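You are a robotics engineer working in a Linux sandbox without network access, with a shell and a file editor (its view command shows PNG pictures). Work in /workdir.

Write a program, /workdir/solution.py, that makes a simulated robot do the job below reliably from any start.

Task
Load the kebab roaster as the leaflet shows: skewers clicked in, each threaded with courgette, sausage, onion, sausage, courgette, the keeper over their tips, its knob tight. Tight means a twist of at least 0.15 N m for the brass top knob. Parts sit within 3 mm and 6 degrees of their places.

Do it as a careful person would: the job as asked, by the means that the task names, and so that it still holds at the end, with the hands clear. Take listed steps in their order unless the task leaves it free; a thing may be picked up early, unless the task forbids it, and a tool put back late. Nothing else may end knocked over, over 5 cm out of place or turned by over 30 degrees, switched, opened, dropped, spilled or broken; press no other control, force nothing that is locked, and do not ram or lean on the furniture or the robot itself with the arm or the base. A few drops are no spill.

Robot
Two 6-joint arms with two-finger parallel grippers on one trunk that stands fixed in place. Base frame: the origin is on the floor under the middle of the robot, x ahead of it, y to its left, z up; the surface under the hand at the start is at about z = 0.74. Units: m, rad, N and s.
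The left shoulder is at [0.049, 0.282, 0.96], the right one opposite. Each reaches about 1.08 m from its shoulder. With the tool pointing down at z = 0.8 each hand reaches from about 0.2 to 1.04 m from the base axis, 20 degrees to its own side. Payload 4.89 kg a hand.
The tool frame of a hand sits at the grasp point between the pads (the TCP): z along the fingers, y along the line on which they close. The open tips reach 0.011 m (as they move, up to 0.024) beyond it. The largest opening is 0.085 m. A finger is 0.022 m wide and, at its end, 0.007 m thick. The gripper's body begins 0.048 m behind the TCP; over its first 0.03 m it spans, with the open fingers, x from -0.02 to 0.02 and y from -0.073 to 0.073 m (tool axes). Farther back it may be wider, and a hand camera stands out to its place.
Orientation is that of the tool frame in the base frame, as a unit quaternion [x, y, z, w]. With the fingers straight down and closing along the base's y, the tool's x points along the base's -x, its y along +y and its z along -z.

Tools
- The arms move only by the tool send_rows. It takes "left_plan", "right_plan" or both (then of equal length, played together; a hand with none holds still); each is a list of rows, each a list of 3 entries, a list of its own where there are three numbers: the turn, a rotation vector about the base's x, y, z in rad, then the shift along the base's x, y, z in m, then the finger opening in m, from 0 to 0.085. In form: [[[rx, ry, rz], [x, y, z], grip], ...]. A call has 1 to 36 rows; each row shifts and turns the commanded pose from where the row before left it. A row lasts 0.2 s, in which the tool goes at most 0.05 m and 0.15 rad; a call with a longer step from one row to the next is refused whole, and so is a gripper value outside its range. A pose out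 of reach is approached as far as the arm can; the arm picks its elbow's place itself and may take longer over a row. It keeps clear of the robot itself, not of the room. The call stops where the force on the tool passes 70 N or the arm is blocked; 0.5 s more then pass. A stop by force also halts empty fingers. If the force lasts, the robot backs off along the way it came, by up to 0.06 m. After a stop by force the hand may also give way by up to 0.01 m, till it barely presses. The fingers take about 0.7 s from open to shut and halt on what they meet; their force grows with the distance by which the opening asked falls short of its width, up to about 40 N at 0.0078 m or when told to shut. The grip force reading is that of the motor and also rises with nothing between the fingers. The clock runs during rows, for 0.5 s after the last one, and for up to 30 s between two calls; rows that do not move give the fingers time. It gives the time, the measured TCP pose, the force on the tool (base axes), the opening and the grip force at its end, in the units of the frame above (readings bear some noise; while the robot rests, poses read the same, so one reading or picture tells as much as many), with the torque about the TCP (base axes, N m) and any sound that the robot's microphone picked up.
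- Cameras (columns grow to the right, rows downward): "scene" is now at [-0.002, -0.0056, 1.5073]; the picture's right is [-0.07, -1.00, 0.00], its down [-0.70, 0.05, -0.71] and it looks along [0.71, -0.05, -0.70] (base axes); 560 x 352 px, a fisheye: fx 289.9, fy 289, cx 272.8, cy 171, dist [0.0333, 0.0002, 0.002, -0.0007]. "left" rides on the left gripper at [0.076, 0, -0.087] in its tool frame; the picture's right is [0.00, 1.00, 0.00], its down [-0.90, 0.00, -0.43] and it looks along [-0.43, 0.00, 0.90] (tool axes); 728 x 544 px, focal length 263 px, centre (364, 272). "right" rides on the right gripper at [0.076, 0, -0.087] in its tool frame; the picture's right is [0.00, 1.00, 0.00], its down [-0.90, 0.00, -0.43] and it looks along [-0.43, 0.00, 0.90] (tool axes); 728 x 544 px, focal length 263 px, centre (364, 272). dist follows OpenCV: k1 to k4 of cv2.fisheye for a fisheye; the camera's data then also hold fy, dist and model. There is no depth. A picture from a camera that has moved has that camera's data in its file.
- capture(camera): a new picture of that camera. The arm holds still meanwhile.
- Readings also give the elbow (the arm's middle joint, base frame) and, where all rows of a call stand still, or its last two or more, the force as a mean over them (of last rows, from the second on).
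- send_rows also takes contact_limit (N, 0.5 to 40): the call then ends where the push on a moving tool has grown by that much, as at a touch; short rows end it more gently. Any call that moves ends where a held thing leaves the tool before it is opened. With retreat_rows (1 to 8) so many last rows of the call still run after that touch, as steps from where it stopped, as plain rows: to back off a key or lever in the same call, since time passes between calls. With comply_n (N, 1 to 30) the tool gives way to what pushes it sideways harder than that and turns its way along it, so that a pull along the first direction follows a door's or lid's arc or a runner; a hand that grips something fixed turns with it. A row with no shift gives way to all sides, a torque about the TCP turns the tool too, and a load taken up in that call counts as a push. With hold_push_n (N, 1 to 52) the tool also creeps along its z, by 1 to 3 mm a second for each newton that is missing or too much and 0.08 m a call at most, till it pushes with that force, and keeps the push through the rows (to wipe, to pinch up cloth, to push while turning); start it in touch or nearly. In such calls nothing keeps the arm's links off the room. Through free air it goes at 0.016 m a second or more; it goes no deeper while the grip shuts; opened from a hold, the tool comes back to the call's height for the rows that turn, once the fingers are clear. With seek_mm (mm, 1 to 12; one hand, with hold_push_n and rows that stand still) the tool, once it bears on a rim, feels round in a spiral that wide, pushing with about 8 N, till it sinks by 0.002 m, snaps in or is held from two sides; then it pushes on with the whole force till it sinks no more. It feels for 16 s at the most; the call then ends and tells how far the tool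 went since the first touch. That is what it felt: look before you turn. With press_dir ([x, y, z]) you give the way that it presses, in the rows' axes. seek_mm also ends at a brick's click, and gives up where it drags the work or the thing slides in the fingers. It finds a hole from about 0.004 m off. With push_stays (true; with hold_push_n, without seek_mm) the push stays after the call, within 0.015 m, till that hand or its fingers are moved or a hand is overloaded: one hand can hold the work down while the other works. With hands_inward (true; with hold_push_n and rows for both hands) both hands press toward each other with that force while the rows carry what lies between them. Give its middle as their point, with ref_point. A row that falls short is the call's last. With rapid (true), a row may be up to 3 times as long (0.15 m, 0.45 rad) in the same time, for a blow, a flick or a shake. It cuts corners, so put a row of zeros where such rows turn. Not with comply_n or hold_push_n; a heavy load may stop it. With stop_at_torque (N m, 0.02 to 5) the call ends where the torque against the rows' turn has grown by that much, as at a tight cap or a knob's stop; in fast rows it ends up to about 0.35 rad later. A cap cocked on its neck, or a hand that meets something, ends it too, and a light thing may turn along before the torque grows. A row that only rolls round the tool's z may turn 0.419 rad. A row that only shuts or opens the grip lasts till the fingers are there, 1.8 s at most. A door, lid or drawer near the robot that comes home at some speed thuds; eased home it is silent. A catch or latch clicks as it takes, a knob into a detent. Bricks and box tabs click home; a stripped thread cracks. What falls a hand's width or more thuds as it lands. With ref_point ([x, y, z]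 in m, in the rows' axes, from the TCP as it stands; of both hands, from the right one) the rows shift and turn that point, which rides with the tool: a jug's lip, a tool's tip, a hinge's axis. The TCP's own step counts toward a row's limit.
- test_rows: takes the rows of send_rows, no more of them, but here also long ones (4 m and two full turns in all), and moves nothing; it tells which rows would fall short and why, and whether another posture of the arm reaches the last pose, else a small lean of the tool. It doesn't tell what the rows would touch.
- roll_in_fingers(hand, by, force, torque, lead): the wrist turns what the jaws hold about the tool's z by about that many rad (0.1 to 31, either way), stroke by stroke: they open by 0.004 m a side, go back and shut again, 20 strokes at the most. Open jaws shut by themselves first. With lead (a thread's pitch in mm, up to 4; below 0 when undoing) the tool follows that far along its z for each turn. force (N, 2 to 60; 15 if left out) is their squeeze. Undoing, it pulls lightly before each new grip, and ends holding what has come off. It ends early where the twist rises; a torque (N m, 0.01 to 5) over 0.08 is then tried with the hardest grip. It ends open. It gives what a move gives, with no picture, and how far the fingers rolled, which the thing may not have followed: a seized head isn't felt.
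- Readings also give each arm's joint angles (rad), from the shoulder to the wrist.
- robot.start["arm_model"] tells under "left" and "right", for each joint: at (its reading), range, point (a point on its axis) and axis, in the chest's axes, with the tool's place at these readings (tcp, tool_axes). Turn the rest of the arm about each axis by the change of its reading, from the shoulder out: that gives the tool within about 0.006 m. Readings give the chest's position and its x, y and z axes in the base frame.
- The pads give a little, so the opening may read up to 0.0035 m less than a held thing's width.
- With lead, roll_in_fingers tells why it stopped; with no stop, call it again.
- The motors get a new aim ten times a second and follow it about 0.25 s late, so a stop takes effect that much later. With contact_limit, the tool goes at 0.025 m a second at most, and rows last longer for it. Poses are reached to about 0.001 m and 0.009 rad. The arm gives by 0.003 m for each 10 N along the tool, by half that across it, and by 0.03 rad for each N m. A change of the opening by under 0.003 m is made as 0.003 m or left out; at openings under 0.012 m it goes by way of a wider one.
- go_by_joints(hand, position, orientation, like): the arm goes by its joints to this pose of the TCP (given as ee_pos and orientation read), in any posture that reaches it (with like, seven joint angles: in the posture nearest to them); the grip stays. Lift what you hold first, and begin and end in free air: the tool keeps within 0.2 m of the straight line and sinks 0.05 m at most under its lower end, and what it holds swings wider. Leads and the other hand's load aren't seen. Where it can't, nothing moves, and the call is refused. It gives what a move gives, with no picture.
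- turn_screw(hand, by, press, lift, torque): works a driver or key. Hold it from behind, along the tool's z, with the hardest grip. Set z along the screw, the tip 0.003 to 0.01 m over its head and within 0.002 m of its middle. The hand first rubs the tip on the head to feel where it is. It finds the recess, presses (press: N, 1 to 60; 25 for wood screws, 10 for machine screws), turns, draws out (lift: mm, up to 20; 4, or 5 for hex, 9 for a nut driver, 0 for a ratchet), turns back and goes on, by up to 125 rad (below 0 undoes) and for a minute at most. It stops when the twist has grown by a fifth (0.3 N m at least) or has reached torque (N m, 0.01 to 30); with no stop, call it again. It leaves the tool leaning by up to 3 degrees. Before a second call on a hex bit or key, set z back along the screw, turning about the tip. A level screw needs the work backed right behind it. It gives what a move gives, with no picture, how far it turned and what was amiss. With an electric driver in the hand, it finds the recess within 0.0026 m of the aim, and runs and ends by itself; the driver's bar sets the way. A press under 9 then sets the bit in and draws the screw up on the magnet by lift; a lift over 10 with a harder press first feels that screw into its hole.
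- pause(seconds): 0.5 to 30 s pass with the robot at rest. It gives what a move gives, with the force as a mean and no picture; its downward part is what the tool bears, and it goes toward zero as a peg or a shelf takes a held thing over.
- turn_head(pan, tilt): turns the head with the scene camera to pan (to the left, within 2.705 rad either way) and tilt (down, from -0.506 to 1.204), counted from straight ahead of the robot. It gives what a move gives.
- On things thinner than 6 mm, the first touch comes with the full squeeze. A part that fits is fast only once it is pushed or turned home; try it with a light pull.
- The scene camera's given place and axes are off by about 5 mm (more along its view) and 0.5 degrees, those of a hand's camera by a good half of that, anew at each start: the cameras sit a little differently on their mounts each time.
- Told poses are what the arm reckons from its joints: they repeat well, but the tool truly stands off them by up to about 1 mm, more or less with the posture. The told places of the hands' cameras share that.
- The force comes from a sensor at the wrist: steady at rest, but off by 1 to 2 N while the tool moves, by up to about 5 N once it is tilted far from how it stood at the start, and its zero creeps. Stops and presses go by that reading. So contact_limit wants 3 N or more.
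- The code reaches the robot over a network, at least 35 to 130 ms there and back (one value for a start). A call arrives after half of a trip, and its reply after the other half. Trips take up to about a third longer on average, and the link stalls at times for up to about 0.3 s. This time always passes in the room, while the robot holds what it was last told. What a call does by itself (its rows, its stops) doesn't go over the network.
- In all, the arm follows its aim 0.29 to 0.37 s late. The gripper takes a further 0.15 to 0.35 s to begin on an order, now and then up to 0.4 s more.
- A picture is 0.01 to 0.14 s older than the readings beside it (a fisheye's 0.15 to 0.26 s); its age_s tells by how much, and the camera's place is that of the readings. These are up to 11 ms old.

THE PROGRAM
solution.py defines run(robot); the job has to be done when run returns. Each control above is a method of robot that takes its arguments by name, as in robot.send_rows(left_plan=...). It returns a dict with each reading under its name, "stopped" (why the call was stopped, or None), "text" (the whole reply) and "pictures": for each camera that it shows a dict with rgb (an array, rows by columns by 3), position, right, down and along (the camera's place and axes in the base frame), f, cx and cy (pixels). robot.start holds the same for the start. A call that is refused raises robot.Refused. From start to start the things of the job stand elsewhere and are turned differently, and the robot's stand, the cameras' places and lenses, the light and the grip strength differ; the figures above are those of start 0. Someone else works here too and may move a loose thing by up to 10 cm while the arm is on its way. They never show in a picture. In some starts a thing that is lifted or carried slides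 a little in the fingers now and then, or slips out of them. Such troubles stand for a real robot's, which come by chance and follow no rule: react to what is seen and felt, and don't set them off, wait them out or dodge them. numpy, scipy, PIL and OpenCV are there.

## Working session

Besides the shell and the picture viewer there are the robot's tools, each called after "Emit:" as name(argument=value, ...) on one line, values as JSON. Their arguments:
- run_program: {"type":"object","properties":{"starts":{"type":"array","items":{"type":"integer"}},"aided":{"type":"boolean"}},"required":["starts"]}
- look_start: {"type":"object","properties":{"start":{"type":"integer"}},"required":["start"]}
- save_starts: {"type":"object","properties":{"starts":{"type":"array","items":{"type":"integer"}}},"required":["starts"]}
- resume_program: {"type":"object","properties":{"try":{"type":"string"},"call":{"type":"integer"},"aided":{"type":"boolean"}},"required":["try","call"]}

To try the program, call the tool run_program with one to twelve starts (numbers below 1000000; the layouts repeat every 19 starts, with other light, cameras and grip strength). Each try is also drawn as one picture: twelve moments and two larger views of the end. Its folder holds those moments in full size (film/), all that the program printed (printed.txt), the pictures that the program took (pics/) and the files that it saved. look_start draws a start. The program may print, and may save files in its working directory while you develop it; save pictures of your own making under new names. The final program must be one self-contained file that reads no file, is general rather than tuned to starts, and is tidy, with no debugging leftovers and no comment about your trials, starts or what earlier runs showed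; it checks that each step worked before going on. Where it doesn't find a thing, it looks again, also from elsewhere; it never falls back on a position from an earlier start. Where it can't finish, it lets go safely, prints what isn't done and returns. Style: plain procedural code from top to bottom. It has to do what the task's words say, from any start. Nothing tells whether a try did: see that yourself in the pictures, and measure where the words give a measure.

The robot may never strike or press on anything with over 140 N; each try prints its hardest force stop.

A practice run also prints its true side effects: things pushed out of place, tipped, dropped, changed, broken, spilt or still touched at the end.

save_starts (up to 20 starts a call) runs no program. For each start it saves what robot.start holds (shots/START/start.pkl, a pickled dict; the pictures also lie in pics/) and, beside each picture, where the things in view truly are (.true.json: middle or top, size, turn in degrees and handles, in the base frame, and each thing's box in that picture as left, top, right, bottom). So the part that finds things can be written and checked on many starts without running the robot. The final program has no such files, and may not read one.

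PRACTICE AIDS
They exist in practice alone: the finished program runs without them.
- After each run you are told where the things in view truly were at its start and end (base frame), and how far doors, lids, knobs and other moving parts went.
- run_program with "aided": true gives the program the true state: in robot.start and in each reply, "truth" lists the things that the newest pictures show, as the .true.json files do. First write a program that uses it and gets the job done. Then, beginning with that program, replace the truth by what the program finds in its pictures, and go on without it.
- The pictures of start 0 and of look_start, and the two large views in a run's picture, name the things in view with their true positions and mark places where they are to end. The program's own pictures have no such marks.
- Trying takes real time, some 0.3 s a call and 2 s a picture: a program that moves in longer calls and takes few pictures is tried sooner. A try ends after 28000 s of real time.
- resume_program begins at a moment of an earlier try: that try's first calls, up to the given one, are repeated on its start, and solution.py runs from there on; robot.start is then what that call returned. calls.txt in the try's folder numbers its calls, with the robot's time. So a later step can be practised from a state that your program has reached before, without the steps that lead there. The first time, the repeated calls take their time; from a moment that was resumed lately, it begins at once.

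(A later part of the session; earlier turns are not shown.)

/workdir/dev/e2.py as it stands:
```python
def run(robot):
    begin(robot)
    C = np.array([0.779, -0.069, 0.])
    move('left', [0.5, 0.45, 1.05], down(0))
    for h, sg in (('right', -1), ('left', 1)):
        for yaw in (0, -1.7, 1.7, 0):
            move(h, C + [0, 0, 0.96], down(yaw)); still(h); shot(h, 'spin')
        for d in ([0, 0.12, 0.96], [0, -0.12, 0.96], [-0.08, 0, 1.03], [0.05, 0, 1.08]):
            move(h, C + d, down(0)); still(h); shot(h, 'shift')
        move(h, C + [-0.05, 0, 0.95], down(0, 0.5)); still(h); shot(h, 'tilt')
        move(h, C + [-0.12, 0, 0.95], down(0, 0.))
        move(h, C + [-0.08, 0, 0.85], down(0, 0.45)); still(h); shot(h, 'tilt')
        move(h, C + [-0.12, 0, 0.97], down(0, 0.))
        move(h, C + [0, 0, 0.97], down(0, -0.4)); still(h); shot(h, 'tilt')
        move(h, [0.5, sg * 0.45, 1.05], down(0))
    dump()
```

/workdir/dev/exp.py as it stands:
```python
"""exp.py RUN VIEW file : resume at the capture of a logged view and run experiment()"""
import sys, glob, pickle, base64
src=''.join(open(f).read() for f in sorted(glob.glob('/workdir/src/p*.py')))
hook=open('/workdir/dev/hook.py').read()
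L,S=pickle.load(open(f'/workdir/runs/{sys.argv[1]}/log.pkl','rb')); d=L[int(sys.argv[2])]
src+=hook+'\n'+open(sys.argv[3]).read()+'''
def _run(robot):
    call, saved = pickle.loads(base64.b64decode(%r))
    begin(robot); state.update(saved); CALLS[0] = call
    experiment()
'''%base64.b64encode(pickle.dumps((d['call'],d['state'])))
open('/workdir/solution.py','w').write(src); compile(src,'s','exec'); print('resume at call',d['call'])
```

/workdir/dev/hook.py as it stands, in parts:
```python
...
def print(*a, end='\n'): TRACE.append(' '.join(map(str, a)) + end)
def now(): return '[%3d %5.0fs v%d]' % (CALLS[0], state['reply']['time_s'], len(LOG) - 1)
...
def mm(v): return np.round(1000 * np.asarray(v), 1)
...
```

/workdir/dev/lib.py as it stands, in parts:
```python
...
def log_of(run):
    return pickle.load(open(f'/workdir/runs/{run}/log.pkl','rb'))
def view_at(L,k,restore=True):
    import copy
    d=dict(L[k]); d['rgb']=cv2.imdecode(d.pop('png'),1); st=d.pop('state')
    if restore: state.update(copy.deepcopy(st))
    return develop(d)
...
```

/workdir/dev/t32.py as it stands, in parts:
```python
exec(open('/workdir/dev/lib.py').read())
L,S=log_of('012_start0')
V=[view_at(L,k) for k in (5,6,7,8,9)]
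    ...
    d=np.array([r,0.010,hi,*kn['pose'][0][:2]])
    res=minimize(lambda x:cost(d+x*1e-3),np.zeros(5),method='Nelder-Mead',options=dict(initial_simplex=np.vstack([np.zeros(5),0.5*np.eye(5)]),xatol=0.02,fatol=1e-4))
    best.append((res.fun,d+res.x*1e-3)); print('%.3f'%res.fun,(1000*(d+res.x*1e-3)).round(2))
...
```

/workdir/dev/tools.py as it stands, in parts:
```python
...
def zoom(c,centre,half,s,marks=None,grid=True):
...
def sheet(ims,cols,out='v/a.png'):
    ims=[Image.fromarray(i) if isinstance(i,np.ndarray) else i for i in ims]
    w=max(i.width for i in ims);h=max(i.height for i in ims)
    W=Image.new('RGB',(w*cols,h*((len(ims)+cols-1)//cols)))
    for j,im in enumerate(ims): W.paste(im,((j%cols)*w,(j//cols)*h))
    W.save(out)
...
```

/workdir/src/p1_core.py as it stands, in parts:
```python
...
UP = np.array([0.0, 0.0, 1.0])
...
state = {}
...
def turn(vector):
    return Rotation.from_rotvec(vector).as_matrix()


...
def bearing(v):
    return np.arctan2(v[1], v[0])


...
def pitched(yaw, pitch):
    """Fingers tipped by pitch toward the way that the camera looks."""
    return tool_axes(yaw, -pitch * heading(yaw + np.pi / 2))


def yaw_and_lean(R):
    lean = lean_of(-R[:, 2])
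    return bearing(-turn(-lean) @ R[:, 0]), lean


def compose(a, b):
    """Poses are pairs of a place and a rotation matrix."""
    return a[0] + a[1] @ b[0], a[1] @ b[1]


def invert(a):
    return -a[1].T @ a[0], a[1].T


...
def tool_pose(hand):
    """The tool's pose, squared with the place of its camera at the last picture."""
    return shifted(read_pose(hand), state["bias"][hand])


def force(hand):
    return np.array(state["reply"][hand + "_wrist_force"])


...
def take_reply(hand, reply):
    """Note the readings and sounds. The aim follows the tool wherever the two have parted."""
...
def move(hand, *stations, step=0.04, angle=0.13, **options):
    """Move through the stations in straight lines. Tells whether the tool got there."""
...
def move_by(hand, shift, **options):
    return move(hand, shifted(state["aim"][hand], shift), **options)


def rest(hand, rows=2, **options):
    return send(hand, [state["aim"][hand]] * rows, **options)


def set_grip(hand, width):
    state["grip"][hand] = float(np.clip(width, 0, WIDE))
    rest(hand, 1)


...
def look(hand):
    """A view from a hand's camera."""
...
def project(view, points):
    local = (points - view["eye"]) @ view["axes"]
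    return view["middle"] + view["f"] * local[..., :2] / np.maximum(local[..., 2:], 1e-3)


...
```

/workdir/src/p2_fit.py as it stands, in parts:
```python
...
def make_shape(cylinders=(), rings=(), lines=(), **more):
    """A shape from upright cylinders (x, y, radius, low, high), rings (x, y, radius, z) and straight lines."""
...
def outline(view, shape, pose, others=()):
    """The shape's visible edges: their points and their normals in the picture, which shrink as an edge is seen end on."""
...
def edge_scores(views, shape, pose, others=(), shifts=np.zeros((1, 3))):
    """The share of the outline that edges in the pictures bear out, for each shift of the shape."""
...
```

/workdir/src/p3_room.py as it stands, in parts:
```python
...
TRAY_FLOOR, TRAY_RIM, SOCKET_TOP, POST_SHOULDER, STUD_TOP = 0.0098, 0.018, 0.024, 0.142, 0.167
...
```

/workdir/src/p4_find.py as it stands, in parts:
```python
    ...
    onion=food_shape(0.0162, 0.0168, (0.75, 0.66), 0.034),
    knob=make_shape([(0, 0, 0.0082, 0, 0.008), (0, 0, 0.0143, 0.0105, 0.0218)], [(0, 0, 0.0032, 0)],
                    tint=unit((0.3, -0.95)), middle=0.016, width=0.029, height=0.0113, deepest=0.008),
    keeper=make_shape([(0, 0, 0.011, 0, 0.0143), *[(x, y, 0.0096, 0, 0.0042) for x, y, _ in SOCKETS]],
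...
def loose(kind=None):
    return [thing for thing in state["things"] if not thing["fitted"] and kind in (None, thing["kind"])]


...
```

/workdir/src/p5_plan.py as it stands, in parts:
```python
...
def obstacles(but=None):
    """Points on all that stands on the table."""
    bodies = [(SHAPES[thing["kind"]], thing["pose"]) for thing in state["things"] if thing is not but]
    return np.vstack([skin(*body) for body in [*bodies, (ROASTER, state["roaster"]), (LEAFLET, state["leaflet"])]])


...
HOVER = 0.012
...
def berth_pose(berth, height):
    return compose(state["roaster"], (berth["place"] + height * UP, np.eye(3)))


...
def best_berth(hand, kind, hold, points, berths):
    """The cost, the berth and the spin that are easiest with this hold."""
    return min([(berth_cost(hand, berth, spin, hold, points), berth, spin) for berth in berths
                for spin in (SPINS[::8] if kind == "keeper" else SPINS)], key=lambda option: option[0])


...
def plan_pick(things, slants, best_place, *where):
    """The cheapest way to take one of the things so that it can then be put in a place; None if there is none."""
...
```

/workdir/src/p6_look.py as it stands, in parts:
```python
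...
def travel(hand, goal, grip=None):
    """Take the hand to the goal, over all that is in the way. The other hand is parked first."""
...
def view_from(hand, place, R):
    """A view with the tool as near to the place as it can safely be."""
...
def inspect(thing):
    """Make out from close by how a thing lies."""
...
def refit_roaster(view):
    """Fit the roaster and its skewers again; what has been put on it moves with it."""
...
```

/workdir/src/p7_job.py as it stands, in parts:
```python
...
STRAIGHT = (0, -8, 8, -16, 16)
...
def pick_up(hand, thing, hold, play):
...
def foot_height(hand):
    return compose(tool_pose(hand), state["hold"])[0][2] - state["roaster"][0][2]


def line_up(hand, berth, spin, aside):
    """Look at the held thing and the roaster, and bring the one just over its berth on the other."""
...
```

View /workdir/v/a.png

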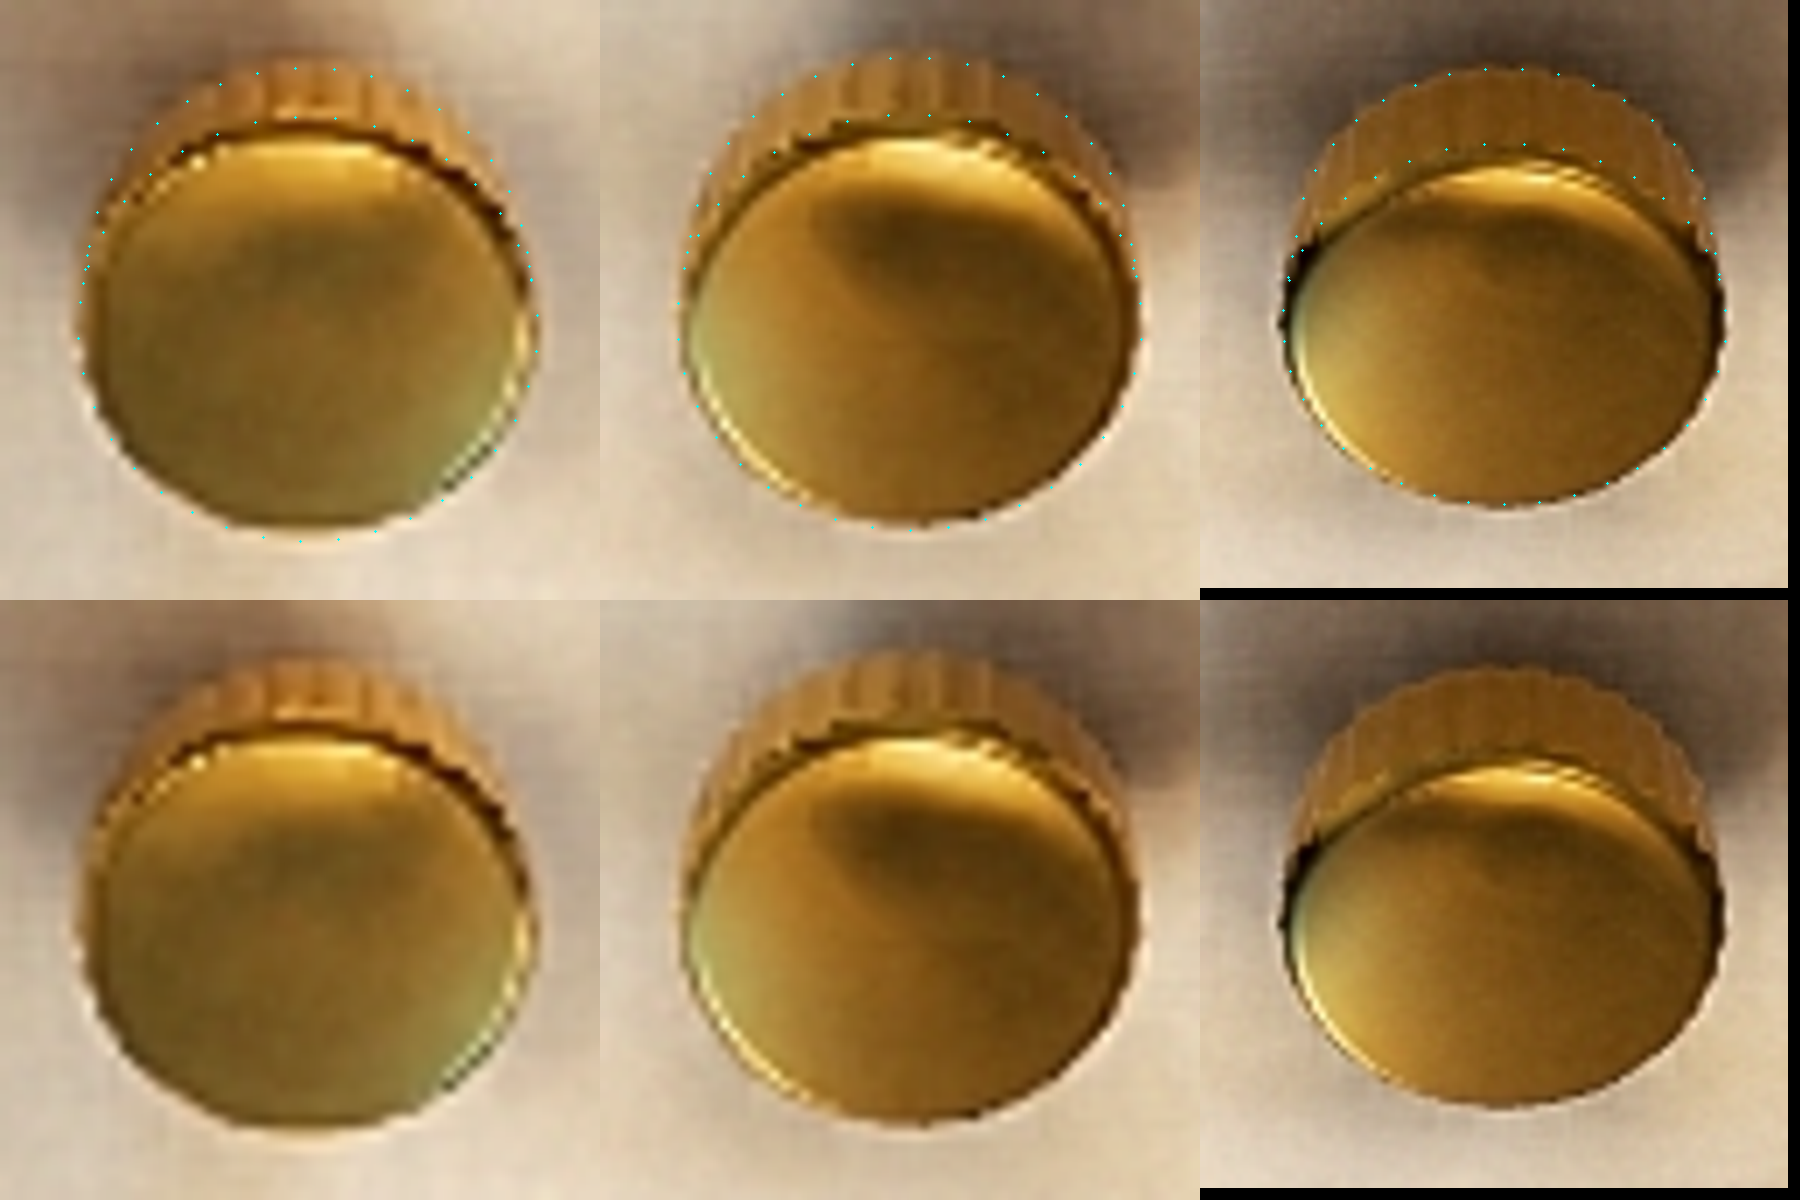

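```bash
cd /workdir && cat > dev/t33.py <<'E'
exec(open('/workdir/dev/lib.py').read())
L,S=log_of('012_start0')
V=[view_at(L,k) for k in (5,6,7,8,9)]
z=state['board'][0][2]
vh=view_at(L,10); hold0=state['hold']; 
p0=[t for t in L[10]['state']['things'] if t['kind']=='knob'][0]['pose']
print('pose at grasp',p0[0],'hold',hold0[0])
grasp=compose(p0,invert(hold0))
from scipy.optimize import minimize
def sh(d): return make_shape([(0,0,0.0082,0,0.008),(0,0,d[0],d[1],d[2])],[(0,0,d[5],d[6])])
def poses(d):
    pose=(np.array([d[3],d[4],z]),np.eye(3)); h=compose(invert(grasp),pose); h=(h[0]*[1,0,1],h[1])
    return pose, compose(vh['tool'],h)
def cost(d):
    a,b=poses(d); s=sh(d)
    return -edge_scores(V[:3],s,a)[0]*0.5-edge_scores(V[3:],s,a)[0]-edge_scores([vh],s,b)[0]*0.5
best=[]
for r in (0.0146,0.015):
  for hi in (0.019,0.020,0.021):
    d=np.array([r,0.009,hi,0.647,-0.1269,0.0135,hi+0.0015])
    res=minimize(lambda x:cost(d+x*1e-3),np.zeros(7),method='Nelder-Mead',options=dict(initial_simplex=np.vstack([np.zeros(7),0.4*np.eye(7)]),xatol=0.02,fatol=1e-4))
    best.append((res.fun,d+res.x*1e-3)); print('%.3f'%res.fun,(1000*(d+res.x*1e-3)).round(2))
d=min(best,key=lambda b:b[0])[1]
a,b=poses(d)
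ims=[zoom(v,project(v,pose[0]+0.016*UP),h,int(250/h),project(v,outline(v,sh(d),pose)[0]),grid=False) for v,h,pose in zip([V[0],V[4],vh],(25,41,41),(a,a,b))]
sheet(ims,3)
E
python3 dev/t33.py
```

```text
pose at grasp [ 0.6461 -0.1265  0.7512] hold [ 0.0005 -0.      0.0316]
-1.319 [  14.93    8.91   19.14  647.2  -126.96   13.92   20.49]
-1.326 [  14.65    9.22   20.31  646.94 -127.21   14.33   21.14]
-1.325 [  14.67    9.98   20.97  646.58 -126.93   13.92   21.45]
-1.320 [  14.94    8.89   19.14  647.21 -126.95   13.91   20.39]
-1.312 [  14.88    9.62   19.69  646.85 -127.11   14.18   21.3 ]
-1.333 [  14.6     9.91   20.74  646.63 -127.21   14.5    20.84]
```

View /workdir/v/a.png

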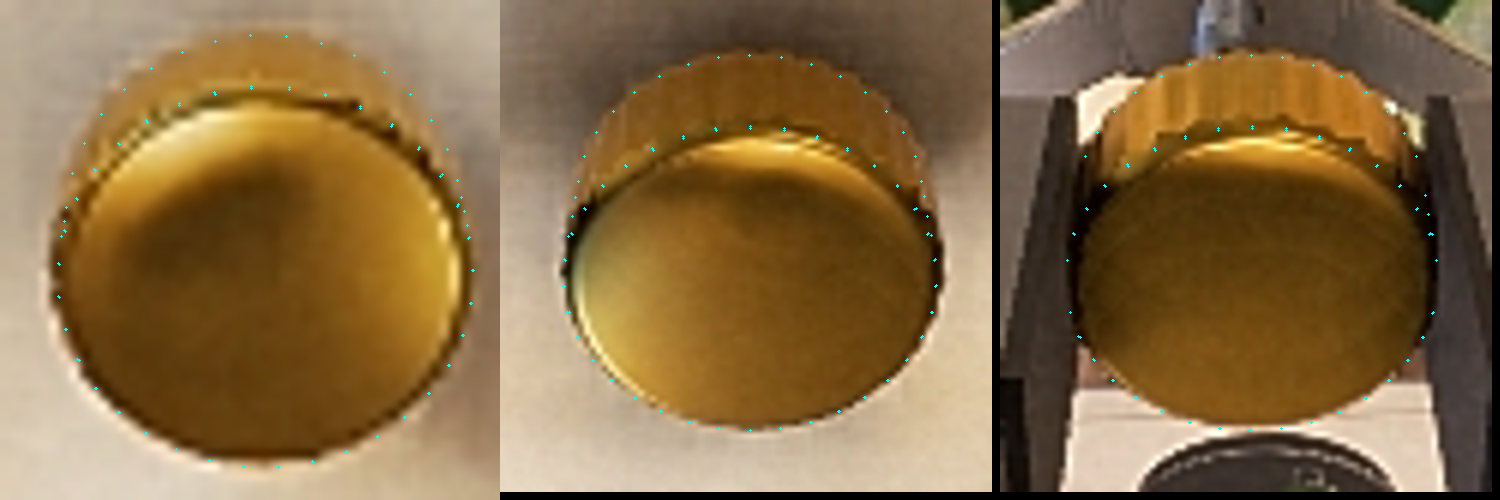

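```bash
cd /workdir && python3 - <<'E'
s=open('src/p4_find.py').read()
s=s.replace("(0, 0, 0.0143, 0.0105, 0.0218)","(0, 0, 0.0147, 0.0095, 0.0204)").replace("middle=0.016, width=0.029, height=0.0113, deepest=0.008","middle=0.015, width=0.03, height=0.011, deepest=0.007")
open('src/p4_find.py','w').write(s)
E
cat > dev/show.py <<'E'
def show(tag, hand=None):
    r=state['reply']; hand=hand or state['hand']
    print(now(), tag, 'foot %.4f'%foot_height(hand), 'xy', mm(compose(tool_pose(hand), state['hold'])[0]-state['roaster'][0])[:2], 'F', r.get(hand+'_mean force', r[hand+'_wrist_force']), 'T', r[hand+'_torque'], 'open', r[hand+'_opening'], 'yaw %.0f'%np.degrees(yaw_and_lean(tool_pose(hand)[1])[0]), [l for l in r['text'].splitlines() if not l.startswith(('left_','right_','chest','head','time','right joints','left joints'))])
E
cat dev/show.py > dev/e2.py; cat >> dev/e2.py <<'E'
def experiment():
    berth=dict(kind='knob', place=np.zeros(3), entry=STUD_TOP, caught=STUD_TOP+0.003, seat=STUD_TOP-0.008)
    inspect(loose('knob')[0])
    plan=plan_pick(loose('knob'), STRAIGHT[:1], best_berth, [berth]); hand=plan[0]
    pick_up(*plan); thing=state['load']
    cost, berth, spin = best_berth(hand, 'knob', state["hold"], obstacles(thing), [berth])
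    travel(hand, compose(compose(berth_pose(berth, berth["entry"] + HOVER), spin), invert(state["hold"])))
    line_up(hand, berth, spin, np.zeros(3)); line_up(hand, berth, spin, np.zeros(3))
    rest(hand,3); show('hover'); f0=force(hand)[2]
    move_by(hand,(STUD_TOP+0.002-foot_height(hand))*UP, step=0.003); rest(hand,3); show('near'); look(hand)
    for k in range(16):
        move_by(hand,-0.001*UP); rest(hand,3); show('down')
        if force(hand)[2]-f0>4: break
    look(hand)
    for k in range(4):
        move(hand,(state['aim'][hand][0], turn(-0.5*UP)@state['aim'][hand][1])); rest(hand,3); show('turn')
    look(hand)
    for k in range(8):
        move_by(hand,0.001*UP); rest(hand,3); show('up')
        if force(hand)[2]-f0<-4: break
    look(hand)
E
python3 dev/exp.py 012_start0 4 dev/e2.py
```

```text
resume at call 525
```

Emit:
resume_program(try="012_start0", call=525)

```text
start 0: the program ran to its end; ended at 1036 s after 66 calls; force stops 0; side effects: roaster knob is still touched; picture: runs/014_start0/film.png
truly, at the start (base frame, m): courgette round middle [0.567, 0.232, 0.759], turned -58.0 degrees; courgette round middle [0.64, 0.368, 0.759], turned 99.0 degrees; courgette round middle [0.563, -0.014, 0.757], turned 167.0 degrees; sausage chunk middle [0.78, -0.421, 0.764], turned 170.0 degrees; sausage chunk middle [0.78, -0.19, 0.764], turned 25.0 degrees; sausage chunk middle [0.56, -0.177, 0.757], turned 179.0 degrees; red onion round middle [0.867, -0.278, 0.76], turned -85.0 degrees; red onion round middle [0.565, -0.076, 0.756], turned 161.0 degrees; red onion round middle [0.634, 0.11, 0.76], turned 172.0 degrees; sausage chunk middle [0.592, -0.263, 0.764], turned -119.0 degrees; sausage chunk middle [0.544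, -0.304, 0.753], turned 82.0 degrees; sausage chunk middle [0.56, -0.491, 0.757], turned -168.0 degrees; courgette round middle [0.801, 0.142, 0.762], turned 9.0 degrees; courgette round middle [0.666, 0.199, 0.762], turned 88.0 degrees; courgette round middle [0.713, 0.091, 0.762], turned 128.0 degrees; three-armed keeper middle [0.854, 0.261, 0.759], turned 33.0 degrees
truly, at the end (base frame, m): courgette round middle [0.804, -0.111, 0.789], turned -34.0 degrees; courgette round middle [0.805, -0.028, 0.874], turned -96.0 degrees; courgette round middle [0.805, -0.112, 0.874], turned 136.0 degrees; sausage chunk middle [0.803, -0.029, 0.811], turned -150.0 degrees; sausage chunk middle [0.804, -0.111, 0.852], turned -110.0 degrees; sausage chunk middle [0.733, -0.07, 0.811], turned -174.0 degrees; red onion round middle [0.804, -0.029, 0.831], turned -31.0 degrees; red onion round middle [0.733, -0.07, 0.831], turned 166.0 degrees; red onion round middle [0.804, -0.112, 0.831], turned 124.0 degrees; sausage chunk middle [0.805, -0.112, 0.811], turned -164.0 degrees; sausage chunk middle [0.731, -0.07, 0.852], turned 150.0 degrees; sausage chunk middle [0.805, -0.028, 0.852], turned -123.0 degrees; courgette round middle [0.733, -0.07, 0.874], turned -51.0 degrees; courgette round middle [0.733, -0.07, 0.789], turned 87.0 degrees; courgette round middle [0.805, -0.029, 0.789], turned 180.0 degrees; three-armed keeper middle [0.786, -0.081, 0.901], turned 30.0 degrees
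[591  1036s v11] END cpu 6
```

```bash
cd /workdir && cat runs/014_start0/trace.txt | cut -c1-220
```

```text
[533   969s v2]  inspected knob [ 0.6469 -0.1269  0.7662] tilt 0
[533   969s v2]  pick right (0.6469 -0.1268 0.7825 yaw 0 lean 0) tilt 0 play 0.02
[541   983s v4]  held open 0.0297 grip 39.5 F [ 0.9  0.7 -1.4]
[544   987s v5]    load edge 0.43 slid [ 0.5 -0.  -1. ] turned [-0.3  4.8  0.1] | roaster 0.84 [0.4 0.2]
[547   990s v6]    load edge 0.46 slid [ 0.3  0.  -0.2] turned [-0.4  1.4  0.1] | roaster 0.83 [-0.1  0.1]
[550   992s v7]    load edge 0.45 slid [ 0.2 -0.1 -0.3] turned [-0.2  0.3  0.1] | roaster 0.81 [ 0.  -0.1]
[555   997s v7] hover foot 0.1793 xy [-0.1 -0.1] F [1.02, 0.57, -1.9] T [-0.05, 0.15, -0.03] open 0.0297 yaw 1 []
[557  1000s v7] near foot 0.1686 xy [ 0.3 -0. ] F [0.54, 0.52, -1.76] T [-0.03, 0.09, -0.02] open 0.0297 yaw 1 []
[560  1002s v8] down foot 0.1685 xy [0.1 0.2] F [0.51, 0.53, -1.18] T [-0.03, 0.08, -0.02] open 0.0297 yaw 1 []
[562  1004s v8] down foot 0.1685 xy [0.1 0.2] F [0.69, 0.48, 1.65] T [-0.06, 0.07, -0.01] open 0.0297 yaw 1 []
[564  1007s v8] down foot 0.1685 xy [0.  0.2] F [0.46, 0.33, 3.42] T [-0.04, 0.15, -0.03] open 0.0297 yaw 1 []
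[567  1010s v9] turn foot 0.1668 xy [-1.3  1.2] F [-0.36, 2.54, 0.85] T [0.03, 0.21, -0.02] open 0.0297 yaw -27 []
[569  1013s v9] turn foot 0.1659 xy [-0.1  0.8] F [1.07, 0.47, -1.61] T [-0.06, 0.2, -0.02] open 0.0291 yaw -56 []
[571  1015s v9] turn foot 0.1657 xy [-0.1  1. ] F [1.36, 0.49, -1.94] T [-0.09, 0.2, -0.01] open 0.0291 yaw -85 []
[573  1018s v9] turn foot 0.1659 xy [-0.1  1.1] F [0.98, 0.5, -1.83] T [-0.09, 0.17, 0.0] open 0.0291 yaw -113 []
[576  1021s v10] up foot 0.1666 xy [0.1 1.5] F [0.92, 0.51, -1.95] T [-0.08, 0.17, -0.01] open 0.0291 yaw -113 []
[578  1023s v10] up foot 0.1680 xy [-0.1  1.3] F [1.04, 0.48, -1.91] T [-0.08, 0.19, -0.02] open 0.0291 yaw -113 []
[580  1025s v10] up foot 0.1687 xy [-0.1  1.3] F [1.02, 0.54, -1.92] T [-0.13, 0.21, -0.02] open 0.0291 yaw -113 []
[582  1027s v10] up foot 0.1700 xy [0.2 1.4] F [0.91, 0.64, -2.0] T [-0.12, 0.14, -0.02] open 0.0291 yaw -113 []
[584  1030s v10] up foot 0.1709 xy [0.2 1.3] F [0.89, 0.6, -2.13] T [-0.09, 0.17, -0.03] open 0.0291 yaw -113 []
[586  1032s v10] up foot 0.1719 xy [0.1 1.3] F [0.88, 0.59, -2.17] T [-0.1, 0.14, -0.03] open 0.0291 yaw -113 []
[588  1034s v10] up foot 0.1725 xy [0.3 1.2] F [0.92, 0.51, -2.12] T [-0.09, 0.18, -0.03] open 0.0291 yaw -113 []
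[590  1036s v10] up foot 0.1739 xy [0.5 1.4] F [0.88, 0.44, -2.06] T [-0.09, 0.19, -0.04] open 0.0291 yaw -113 []
[591  1036s v11] END cpu 6
```

```bash
cd /workdir && sed -i 's/^def experiment():/def refit_load(view): pass\ndef experiment():/' dev/e2.py && python3 dev/exp.py 012_start0 4 dev/e2.py
```

```text
resume at call 525
```

Emit:
resume_program(try="012_start0", call=525)

```text
start 0: the program ran to its end; ended at 1060 s after 95 calls; force stops 0; side effects: roaster knob is still touched; picture: runs/015_start0/film.png
truly, at the start (base frame, m): courgette round middle [0.567, 0.232, 0.759], turned -58.0 degrees; courgette round middle [0.64, 0.368, 0.759], turned 99.0 degrees; courgette round middle [0.563, -0.014, 0.757], turned 167.0 degrees; sausage chunk middle [0.78, -0.421, 0.764], turned 170.0 degrees; sausage chunk middle [0.78, -0.19, 0.764], turned 25.0 degrees; sausage chunk middle [0.56, -0.177, 0.757], turned 179.0 degrees; red onion round middle [0.867, -0.278, 0.76], turned -85.0 degrees; red onion round middle [0.565, -0.076, 0.756], turned 161.0 degrees; red onion round middle [0.634, 0.11, 0.76], turned 172.0 degrees; sausage chunk middle [0.592, -0.263, 0.764], turned -119.0 degrees; sausage chunk middle [0.544, -0.304, 0.753], turned 82.0 degrees; sausage chunk middle [0.56, -0.491, 0.757], turned -168.0 degrees; courgette round middle [0.801, 0.142, 0.762], turned 9.0 degrees; courgette round middle [0.666, 0.199, 0.762], turned 88.0 degrees; courgette round middle [0.713, 0.091, 0.762], turned 128.0 degrees; three-armed keeper middle [0.854, 0.261, 0.759], turned 33.0 degrees
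truly, at the end (base frame, m): courgette round middle [0.804, -0.111, 0.789], turned -34.0 degrees; courgette round middle [0.805, -0.028, 0.874], turned -96.0 degrees; courgette round middle [0.805, -0.112, 0.874], turned 136.0 degrees; sausage chunk middle [0.804, -0.029, 0.811], turned -150.0 degrees; sausage chunk middle [0.804, -0.111, 0.852], turned -110.0 degrees; sausage chunk middle [0.733, -0.07, 0.811], turned -174.0 degrees; red onion round middle [0.804, -0.029, 0.831], turned -31.0 degrees; red onion round middle [0.733, -0.07, 0.831], turned 166.0 degrees; red onion round middle [0.804, -0.111, 0.831], turned 124.0 degrees; sausage chunk middle [0.805, -0.112, 0.811], turned -164.0 degrees; sausage chunk middle [0.732, -0.07, 0.852], turned 150.0 degrees; sausage chunk middle [0.805, -0.028, 0.852], turned -123.0 degrees; courgette round middle [0.734, -0.07, 0.874], turned -51.0 degrees; courgette round middle [0.733, -0.07, 0.789], turned 87.0 degrees; courgette round middle [0.805, -0.029, 0.789], turned 180.0 degrees; three-armed keeper middle [0.787, -0.08, 0.901], turned 30.0 degrees
[620  1060s v16] END cpu 5
```

```bash
cd /workdir && cat runs/015_start0/trace.txt | cut -c1-220
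```

```text
[533   968s v2]  inspected knob [ 0.6469 -0.1268  0.7664] tilt 0
[533   968s v2]  pick right (0.6469 -0.1268 0.7827 yaw 0 lean 0) tilt 0 play 0.02
[541   982s v4]  held open 0.0297 grip 39.5 F [ 1.4  0.2 -0.8]
 | roaster 0.81 [0.4 0.2]
 | roaster 0.81 [-0.   0.1]
 | roaster 0.82 [ 0.  -0.1]
 | roaster 0.81 [-0. -0.]
 | roaster 0.81 [-0.   0.1]
 | roaster 0.82 [-0.2 -0.2]
 | roaster 0.81 [0.  0.1]
 | roaster 0.82 [0.3 0.1]
[574  1009s v12] hover foot 0.1791 xy [0.  0.5] F [0.77, 0.49, -2.17] T [-0.05, 0.11, -0.02] open 0.0297 yaw 1 []
[576  1012s v12] near foot 0.1693 xy [0.1 0.8] F [1.03, 0.42, -1.84] T [-0.03, 0.18, 0.01] open 0.0297 yaw 1 []
[579  1014s v13] down foot 0.1679 xy [-0.3  0.2] F [0.9, 0.4, -1.93] T [-0.04, 0.18, 0.01] open 0.0297 yaw 1 []
[581  1017s v13] down foot 0.1665 xy [-0.2  0.2] F [0.62, 0.37, -1.86] T [-0.02, 0.12, 0.01] open 0.0297 yaw 1 []
[583  1019s v13] down foot 0.1660 xy [-0.1  0.2] F [0.62, 0.39, -1.9] T [-0.09, 0.07, 0.02] open 0.0297 yaw 1 []
[585  1021s v13] down foot 0.1648 xy [-0.1 -0. ] F [0.73, 0.35, -1.74] T [-0.06, 0.18, 0.01] open 0.0297 yaw 1 []
[587  1023s v13] down foot 0.1643 xy [-0.1 -0. ] F [0.71, 0.37, -1.68] T [-0.07, 0.13, 0.0] open 0.0297 yaw 1 []
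[589  1026s v13] down foot 0.1632 xy [0.1 0.2] F [0.28, -0.09, -1.92] T [-0.07, 0.09, 0.0] open 0.0297 yaw 1 []
[591  1028s v13] down foot 0.1613 xy [-0.3 -0.4] F [-0.82, -1.29, -2.64] T [-0.06, 0.18, -0.01] open 0.0297 yaw 1 []
[593  1030s v13] down foot 0.1613 xy [-0.3 -0.4] F [0.83, 0.38, -1.32] T [-0.26, 0.15, 0.02] open 0.0297 yaw 0 []
[595  1032s v13] down foot 0.1613 xy [-0.3 -0.4] F [1.14, 0.73, 1.47] T [-0.23, 0.17, 0.02] open 0.0297 yaw 0 []
[597  1035s v13] down foot 0.1612 xy [-0.2 -0.4] F [0.88, 0.56, 3.22] T [-0.16, 0.19, 0.02] open 0.0297 yaw 0 []
[600  1038s v14] turn foot 0.1613 xy [-0.6  0. ] F [0.54, -1.98, 3.73] T [-0.08, 0.2, 0.01] open 0.0297 yaw -28 []
[602  1040s v14] turn foot 0.1614 xy [-0.6  0.1] F [0.53, -2.23, 3.68] T [-0.03, 0.17, 0.01] open 0.0297 yaw -57 []
[604  1043s v14] turn foot 0.1613 xy [-0.7  0.1] F [-2.26, -2.32, 4.39] T [-0.06, 0.21, 0.01] open 0.0297 yaw -86 []
[606  1046s v14] turn foot 0.1611 xy [-0.5  0.7] F [-2.33, -1.99, 4.09] T [-0.03, 0.15, 0.01] open 0.0291 yaw -114 []
[609  1048s v15] up foot 0.1609 xy [0.1 0.9] F [-1.56, 0.54, 2.28] T [-0.13, 0.17, 0.01] open 0.0291 yaw -114 []
[611  1051s v15] up foot 0.1609 xy [0.2 0.9] F [-1.85, 0.55, 0.27] T [-0.12, 0.14, 0.02] open 0.0291 yaw -114 []
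[613  1053s v15] up foot 0.1609 xy [0.2 0.9] F [-1.85, 0.64, -1.81] T [-0.16, 0.11, 0.02] open 0.0291 yaw -114 []
[615  1055s v15] up foot 0.1610 xy [0.1 0.8] F [-1.83, 0.75, -3.95] T [-0.11, 0.12, 0.02] open 0.0291 yaw -114 []
[617  1057s v15] up foot 0.1610 xy [0.2 0.8] F [-1.91, 0.8, -6.18] T [-0.12, 0.12, 0.02] open 0.0291 yaw -114 []
[619  1060s v15] up foot 0.1610 xy [0.2 0.8] F [-1.82, 0.88, -8.22] T [-0.11, 0.1, 0.02] open 0.0291 yaw -114 []
[620  1060s v16] END cpu 5
```

```bash
cd /workdir && cat dev/show.py > dev/e3.py; cat >> dev/e3.py <<'E'
def experiment():
    hand='right'
    move_by(hand,0.002*UP); rest(hand,3); show('eased')
    for k in range(4):
        reply = state["robot"].roll_in_fingers(hand=hand, by=31, force=20, torque=0.25, lead=1.0)
        take_reply(hand, reply); show('rolled'); print(list(reply.keys()))
        look(hand)
        if reply['stopped']: break
    set_grip(hand,0.045); move_by(hand,0.04*UP); rest(hand); v=look(hand)
    old=state['roaster']; state['things']=[t for t in state['things'] if t['kind']!='knob']
    print('yaw',bearing(old[1][:,0]))
    refit_roaster(v); print('yaw',bearing(state['roaster'][1][:,0]))
    state['load']=None
    view_from(hand, state['roaster'][0]+[-0.1,0,0.17], pitched(0,0.6))
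E
python3 dev/exp.py 015_start0 14 dev/e3.py
```

```text
resume at call 598
```

Emit:
resume_program(try="015_start0", call=598)

```text
start 0: the program ran to its end; ended at 1212 s after 14 calls; force stops 0; side effects: none; picture: runs/016_start0/film.png
truly, at the start (base frame, m): courgette round middle [0.567, 0.232, 0.759], turned -58.0 degrees; courgette round middle [0.64, 0.368, 0.759], turned 99.0 degrees; courgette round middle [0.563, -0.014, 0.757], turned 167.0 degrees; sausage chunk middle [0.78, -0.421, 0.764], turned 170.0 degrees; sausage chunk middle [0.78, -0.19, 0.764], turned 25.0 degrees; sausage chunk middle [0.56, -0.177, 0.757], turned 179.0 degrees; red onion round middle [0.867, -0.278, 0.76], turned -85.0 degrees; red onion round middle [0.565, -0.076, 0.756], turned 161.0 degrees; red onion round middle [0.634, 0.11, 0.76], turned 172.0 degrees; sausage chunk middle [0.592, -0.263, 0.764], turned -119.0 degrees; sausage chunk middle [0.544, -0.304, 0.753], turned 82.0 degrees; sausage chunk middle [0.56, -0.491, 0.757], turned -168.0 degrees; courgette round middle [0.801, 0.142, 0.762], turned 9.0 degrees; courgette round middle [0.666, 0.199, 0.762], turned 88.0 degrees; courgette round middle [0.713, 0.091, 0.762], turned 128.0 degrees; three-armed keeper middle [0.854, 0.261, 0.759], turned 33.0 degrees
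truly, at the end (base frame, m): courgette round middle [0.804, -0.111, 0.789], turned -34.0 degrees; courgette round middle [0.805, -0.028, 0.874], turned -96.0 degrees; courgette round middle [0.805, -0.112, 0.874], turned 136.0 degrees; sausage chunk middle [0.803, -0.029, 0.811], turned -150.0 degrees; sausage chunk middle [0.804, -0.111, 0.852], turned -111.0 degrees; sausage chunk middle [0.733, -0.07, 0.811], turned -174.0 degrees; red onion round middle [0.804, -0.029, 0.831], turned -31.0 degrees; red onion round middle [0.733, -0.07, 0.831], turned 166.0 degrees; red onion round middle [0.804, -0.112, 0.831], turned 124.0 degrees; sausage chunk middle [0.805, -0.112, 0.811], turned -164.0 degrees; sausage chunk middle [0.731, -0.07, 0.852], turned 150.0 degrees; sausage chunk middle [0.805, -0.028, 0.852], turned -123.0 degrees; courgette round middle [0.733, -0.07, 0.874], turned -51.0 degrees; courgette round middle [0.733, -0.07, 0.789], turned 87.0 degrees; courgette round middle [0.805, -0.029, 0.789], turned 179.0 degrees; three-armed keeper middle [0.786, -0.08, 0.901], turned 30.0 degrees
yaw 0.000971456331559532
yaw 0.00047578012996240767
[612  1212s v4] END cpu 1
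```

```bash
cd /workdir && cat runs/016_start0/trace.txt | cut -c1-900
```

```text
[600  1037s v-1] eased foot 0.1612 xy [-0.7 -0.1] F [1.26, 0.88, -0.79] T [-0.24, 0.19, 0.02] open 0.0297 yaw 0 []
[601  1104s v-1] rolled foot 0.1585 xy [0.1 0.7] F [0.6, 0.5, -1.2] T [-0.15, 0.1, -0.01] open 0.0444 yaw -139 ['fingers rolled: 18.151', 'strokes: 7']
['stopped', 'text', 'time_s', 'left_ee_pos', 'left_orientation', 'left_wrist_force', 'left_mean force', 'left_torque', 'left_opening', 'left_grip_force', 'left_joint angles', 'left_elbow', 'right_ee_pos', 'right_orientation', 'right_wrist_force', 'right_mean force', 'right_torque', 'right_opening', 'right_grip_force', 'right_joint angles', 'right_elbow', 'chest position', 'chest axes', 'head pan, tilt', 'fingers rolled', 'strokes', 'pictures']
[603  1169s v0] rolled foot 0.1572 xy [-0.1  0.2] F [0.57, 0.32, -1.08] T [-0.03, 0.11, 0.0] open 0.0444 yaw -139 ['fingers rolled: 15.708', 'strokes: 6']
['stopped', 'text', 'time_s', 'left_ee_pos', 'left_orientation', 'left_wrist_force', 'left_mean force', 'left_torque', 'left_opening', 'left_grip_force', 'left_joint angles', 'left_elbow', 'right_ee_pos', 'right_orientation', 'right_wrist_force', 'right_mean force', 'right_torque', 'right_opening', 'right_grip_force', 'right_joint angles', 'right_elbow', 'chest position', 'chest axes', 'head pan, tilt', 'fingers rolled', 'strokes', 'pictures']
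   [605] roll_in_fingers {'hand': 'right', 'by': 31, 'force': 20, 'torque': 0.25, 'lead': 1.0} the twist at the wrist rose to the torque asked for []  z 0.9384 F [0.7, 0.6, -1.1]
[605  1206s v1] rolled foot 0.1558 xy [-0.3 -0.4] F [0.73, 0.4, -1.34] T [-0.08, 0.13, 0.0] open 0.0444 yaw 48 ['fingers rolled: 3.962', 'strokes: 4', 'stopped: the twist at the wrist rose to the torque asked for']
['stopped', 'text', 'time_s', 'left_ee_pos', 'left_orientation', 'left_wrist_force', 'left_mean force', 'left_torque', 'left_opening', 'left_grip_force', 'left_joint angles', 'left_elbow', 'right_ee_pos', 'right_orientation', 'right_wrist_force', 'right_mean force', 'right_torque', 'right_opening', 'right_grip_force', 'right_joint angles', 'right_elbow', 'chest position', 'chest axes', 'head pan, tilt', 'fingers rolled', 'strokes', 'pictures']
yaw 0.000971456331559532
 | roaster 0.66 [-0.1  0.2]
yaw 0.00047578012996240767
[612  1212s v4] END cpu 1
```

```bash
cd /workdir && cat dev/show.py > dev/e4.py; cat >> dev/e4.py <<'E'
def experiment():
    hand='right'
    set_grip(hand,0); show('gripped')
    for k in range(5):
        move(hand,(state['aim'][hand][0], turn(-0.01*UP)@state['aim'][hand][1])); rest(hand,3); show('on')
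        if abs(state['reply'][hand+'_torque'][2])>0.2: break
    for k in range(26):
        move(hand,(state['aim'][hand][0], turn(0.012*UP)@state['aim'][hand][1])); rest(hand,2); print(state['reply'][hand+'_torque'][2], end=' ')
E
python3 dev/exp.py 016_start0 2 dev/e4.py; python3 - <<'E'
exec(open('/workdir/dev/lib.py').read())
L,S=log_of('016_start0')
ims=[]
for k in (2,3,4):
    v=view_at(L,k); ims.append(zoom(v,project(v,state['roaster'][0]+0.15*UP),110,2,None,grid=False))
sheet(ims,3)
E
```

```text
resume at call 606
```

View /workdir/v/a.png

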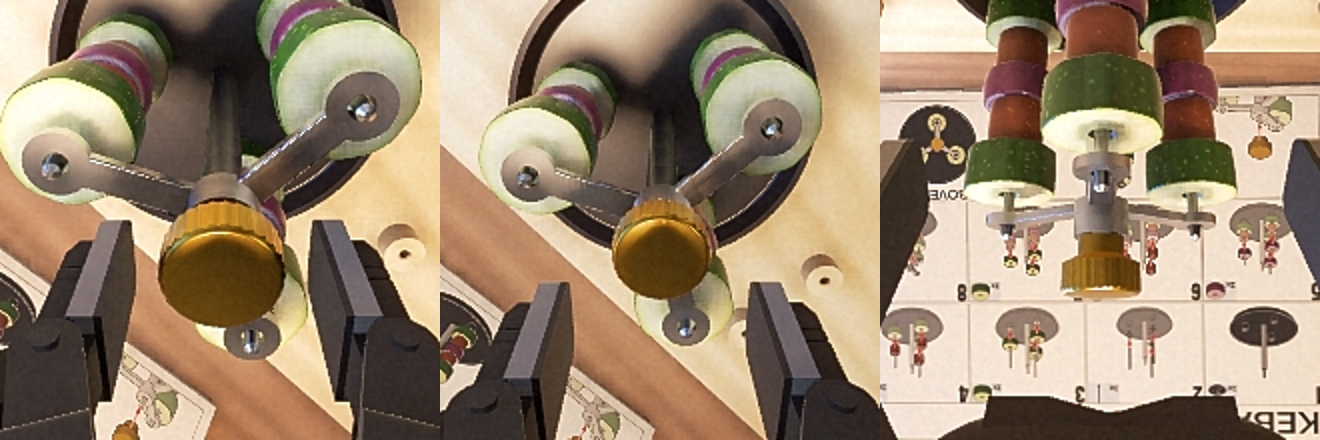

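Emit:
resume_program(try="016_start0", call=606)

```text
start 0: the program ran to its end; ended at 1272 s after 63 calls; force stops 0; side effects: roaster knob is still touched; picture: runs/017_start0/film.png
truly, at the start (base frame, m): courgette round middle [0.567, 0.232, 0.759], turned -58.0 degrees; courgette round middle [0.64, 0.368, 0.759], turned 99.0 degrees; courgette round middle [0.563, -0.014, 0.757], turned 167.0 degrees; sausage chunk middle [0.78, -0.421, 0.764], turned 170.0 degrees; sausage chunk middle [0.78, -0.19, 0.764], turned 25.0 degrees; sausage chunk middle [0.56, -0.177, 0.757], turned 179.0 degrees; red onion round middle [0.867, -0.278, 0.76], turned -85.0 degrees; red onion round middle [0.565, -0.076, 0.756], turned 161.0 degrees; red onion round middle [0.634, 0.11, 0.76], turned 172.0 degrees; sausage chunk middle [0.592, -0.263, 0.764], turned -119.0 degrees; sausage chunk middle [0.544, -0.304, 0.753], turned 82.0 degrees; sausage chunk middle [0.56, -0.491, 0.757], turned -168.0 degrees; courgette round middle [0.801, 0.142, 0.762], turned 9.0 degrees; courgette round middle [0.666, 0.199, 0.762], turned 88.0 degrees; courgette round middle [0.713, 0.091, 0.762], turned 128.0 degrees; three-armed keeper middle [0.854, 0.261, 0.759], turned 33.0 degrees
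truly, at the end (base frame, m): courgette round middle [0.804, -0.111, 0.789], turned -34.0 degrees; courgette round middle [0.805, -0.028, 0.874], turned -95.0 degrees; courgette round middle [0.805, -0.112, 0.874], turned 137.0 degrees; sausage chunk middle [0.803, -0.029, 0.811], turned -150.0 degrees; sausage chunk middle [0.804, -0.111, 0.852], turned -110.0 degrees; sausage chunk middle [0.733, -0.07, 0.811], turned -173.0 degrees; red onion round middle [0.803, -0.029, 0.831], turned -30.0 degrees; red onion round middle [0.733, -0.07, 0.831], turned 166.0 degrees; red onion round middle [0.804, -0.111, 0.831], turned 124.0 degrees; sausage chunk middle [0.805, -0.111, 0.811], turned -163.0 degrees; sausage chunk middle [0.731, -0.07, 0.852], turned 150.0 degrees; sausage chunk middle [0.804, -0.028, 0.852], turned -122.0 degrees; courgette round middle [0.733, -0.07, 0.874], turned -51.0 degrees; courgette round middle [0.733, -0.07, 0.789], turned 88.0 degrees; courgette round middle [0.804, -0.028, 0.789], turned 180.0 degrees; three-armed keeper middle [0.786, -0.08, 0.901], turned 31.0 degrees
-0.02 -0.2 -0.2 -0.12 -0.27 -0.24 -0.24 -0.25 -0.27 -0.29 -0.31 -0.25 -0.24 -0.26 -0.22 -0.21 -0.2 -0.19 -0.18 -0.18 -0.17 -0.16 -0.2 -0.16 -0.14 -0.13 [669  1272s v-1] END cpu 1
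```

```bash
cd /workdir && cat runs/017_start0/trace.txt | cut -c1-400
```

```text
[607  1207s v-1] gripped foot 0.1555 xy [-0.4 -0.7] F [0.89, 0.62, -1.3] T [-0.08, 0.18, 0.0] open 0.0288 yaw 48 []
[609  1210s v-1] on foot 0.1555 xy [-0.4 -0.7] F [0.94, 0.53, -1.34] T [-0.06, 0.2, 0.17] open 0.0288 yaw 48 []
[611  1212s v-1] on foot 0.1555 xy [-0.5 -0.6] F [0.9, 0.56, -1.36] T [-0.09, 0.15, 0.18] open 0.0288 yaw 48 []
[613  1214s v-1] on foot 0.1555 xy [-0.5 -0.7] F [1.14, 0.74, -1.33] T [-0.02, 0.19, 0.19] open 0.0288 yaw 47 []
[615  1216s v-1] on foot 0.1555 xy [-0.5 -0.6] F [1.15, 0.55, -1.3] T [0.11, 0.22, 0.16] open 0.0288 yaw 47 []
[617  1218s v-1] on foot 0.1555 xy [-0.5 -0.6] F [1.2, 0.69, -1.35] T [-0.01, 0.27, 0.2] open 0.0291 yaw 46 []
-0.02 -0.2 -0.2 -0.12 -0.27 -0.24 -0.24 -0.25 -0.27 -0.29 -0.31 -0.25 -0.24 -0.26 -0.22 -0.21 -0.2 -0.19 -0.18 -0.18 -0.17 -0.16 -0.2 -0.16 -0.14 -0.13 [669  1272s v-1] END cpu 1
```

```bash
cd /workdir && cat dev/show.py > dev/e4.py; cat >> dev/e4.py <<'E'
def experiment():
    hand='right'
    state['things']=[t for t in state['things'] if t['kind']!='knob']
    for tq in (0.22,0.3,0.4,0.5):
        reply = state["robot"].roll_in_fingers(hand=hand, by=0.5, force=20, torque=tq, lead=1.0)
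        take_reply(hand, reply); show('rolled %.2f'%tq)
        v=look(hand)
        for _ in range(6): refit_roaster(v)
        print('yaw',np.degrees(bearing(state['roaster'][1][:,0])))
E
python3 dev/exp.py 016_start0 2 dev/e4.py
```

```text
resume at call 606
```

Emit:
resume_program(try="016_start0", call=606)

```text
start 0: the program ran to its end; ended at 1259 s after 8 calls; force stops 0; side effects: none; picture: runs/018_start0/film.png
truly, at the start (base frame, m): courgette round middle [0.567, 0.232, 0.759], turned -58.0 degrees; courgette round middle [0.64, 0.368, 0.759], turned 99.0 degrees; courgette round middle [0.563, -0.014, 0.757], turned 167.0 degrees; sausage chunk middle [0.78, -0.421, 0.764], turned 170.0 degrees; sausage chunk middle [0.78, -0.19, 0.764], turned 25.0 degrees; sausage chunk middle [0.56, -0.177, 0.757], turned 179.0 degrees; red onion round middle [0.867, -0.278, 0.76], turned -85.0 degrees; red onion round middle [0.565, -0.076, 0.756], turned 161.0 degrees; red onion round middle [0.634, 0.11, 0.76], turned 172.0 degrees; sausage chunk middle [0.592, -0.263, 0.764], turned -119.0 degrees; sausage chunk middle [0.544, -0.304, 0.753], turned 82.0 degrees; sausage chunk middle [0.56, -0.491, 0.757], turned -168.0 degrees; courgette round middle [0.801, 0.142, 0.762], turned 9.0 degrees; courgette round middle [0.666, 0.199, 0.762], turned 88.0 degrees; courgette round middle [0.713, 0.091, 0.762], turned 128.0 degrees; three-armed keeper middle [0.854, 0.261, 0.759], turned 33.0 degrees
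truly, at the end (base frame, m): courgette round middle [0.804, -0.111, 0.789], turned -34.0 degrees; courgette round middle [0.805, -0.028, 0.874], turned -96.0 degrees; courgette round middle [0.805, -0.112, 0.874], turned 136.0 degrees; sausage chunk middle [0.803, -0.029, 0.811], turned -150.0 degrees; sausage chunk middle [0.804, -0.111, 0.852], turned -111.0 degrees; sausage chunk middle [0.733, -0.07, 0.811], turned -174.0 degrees; red onion round middle [0.804, -0.029, 0.831], turned -31.0 degrees; red onion round middle [0.733, -0.07, 0.831], turned 166.0 degrees; red onion round middle [0.804, -0.112, 0.831], turned 124.0 degrees; sausage chunk middle [0.805, -0.112, 0.811], turned -164.0 degrees; sausage chunk middle [0.731, -0.07, 0.852], turned 150.0 degrees; sausage chunk middle [0.805, -0.028, 0.852], turned -123.0 degrees; courgette round middle [0.733, -0.07, 0.874], turned -51.0 degrees; courgette round middle [0.733, -0.07, 0.789], turned 87.0 degrees; courgette round middle [0.805, -0.029, 0.789], turned 179.0 degrees; three-armed keeper middle [0.786, -0.08, 0.901], turned 30.0 degrees
yaw 0.5385382618971373
yaw 0.5204102824643564
yaw 0.47031410270778956
yaw 0.7966456382792134
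[614  1259s v3] END cpu 1
```

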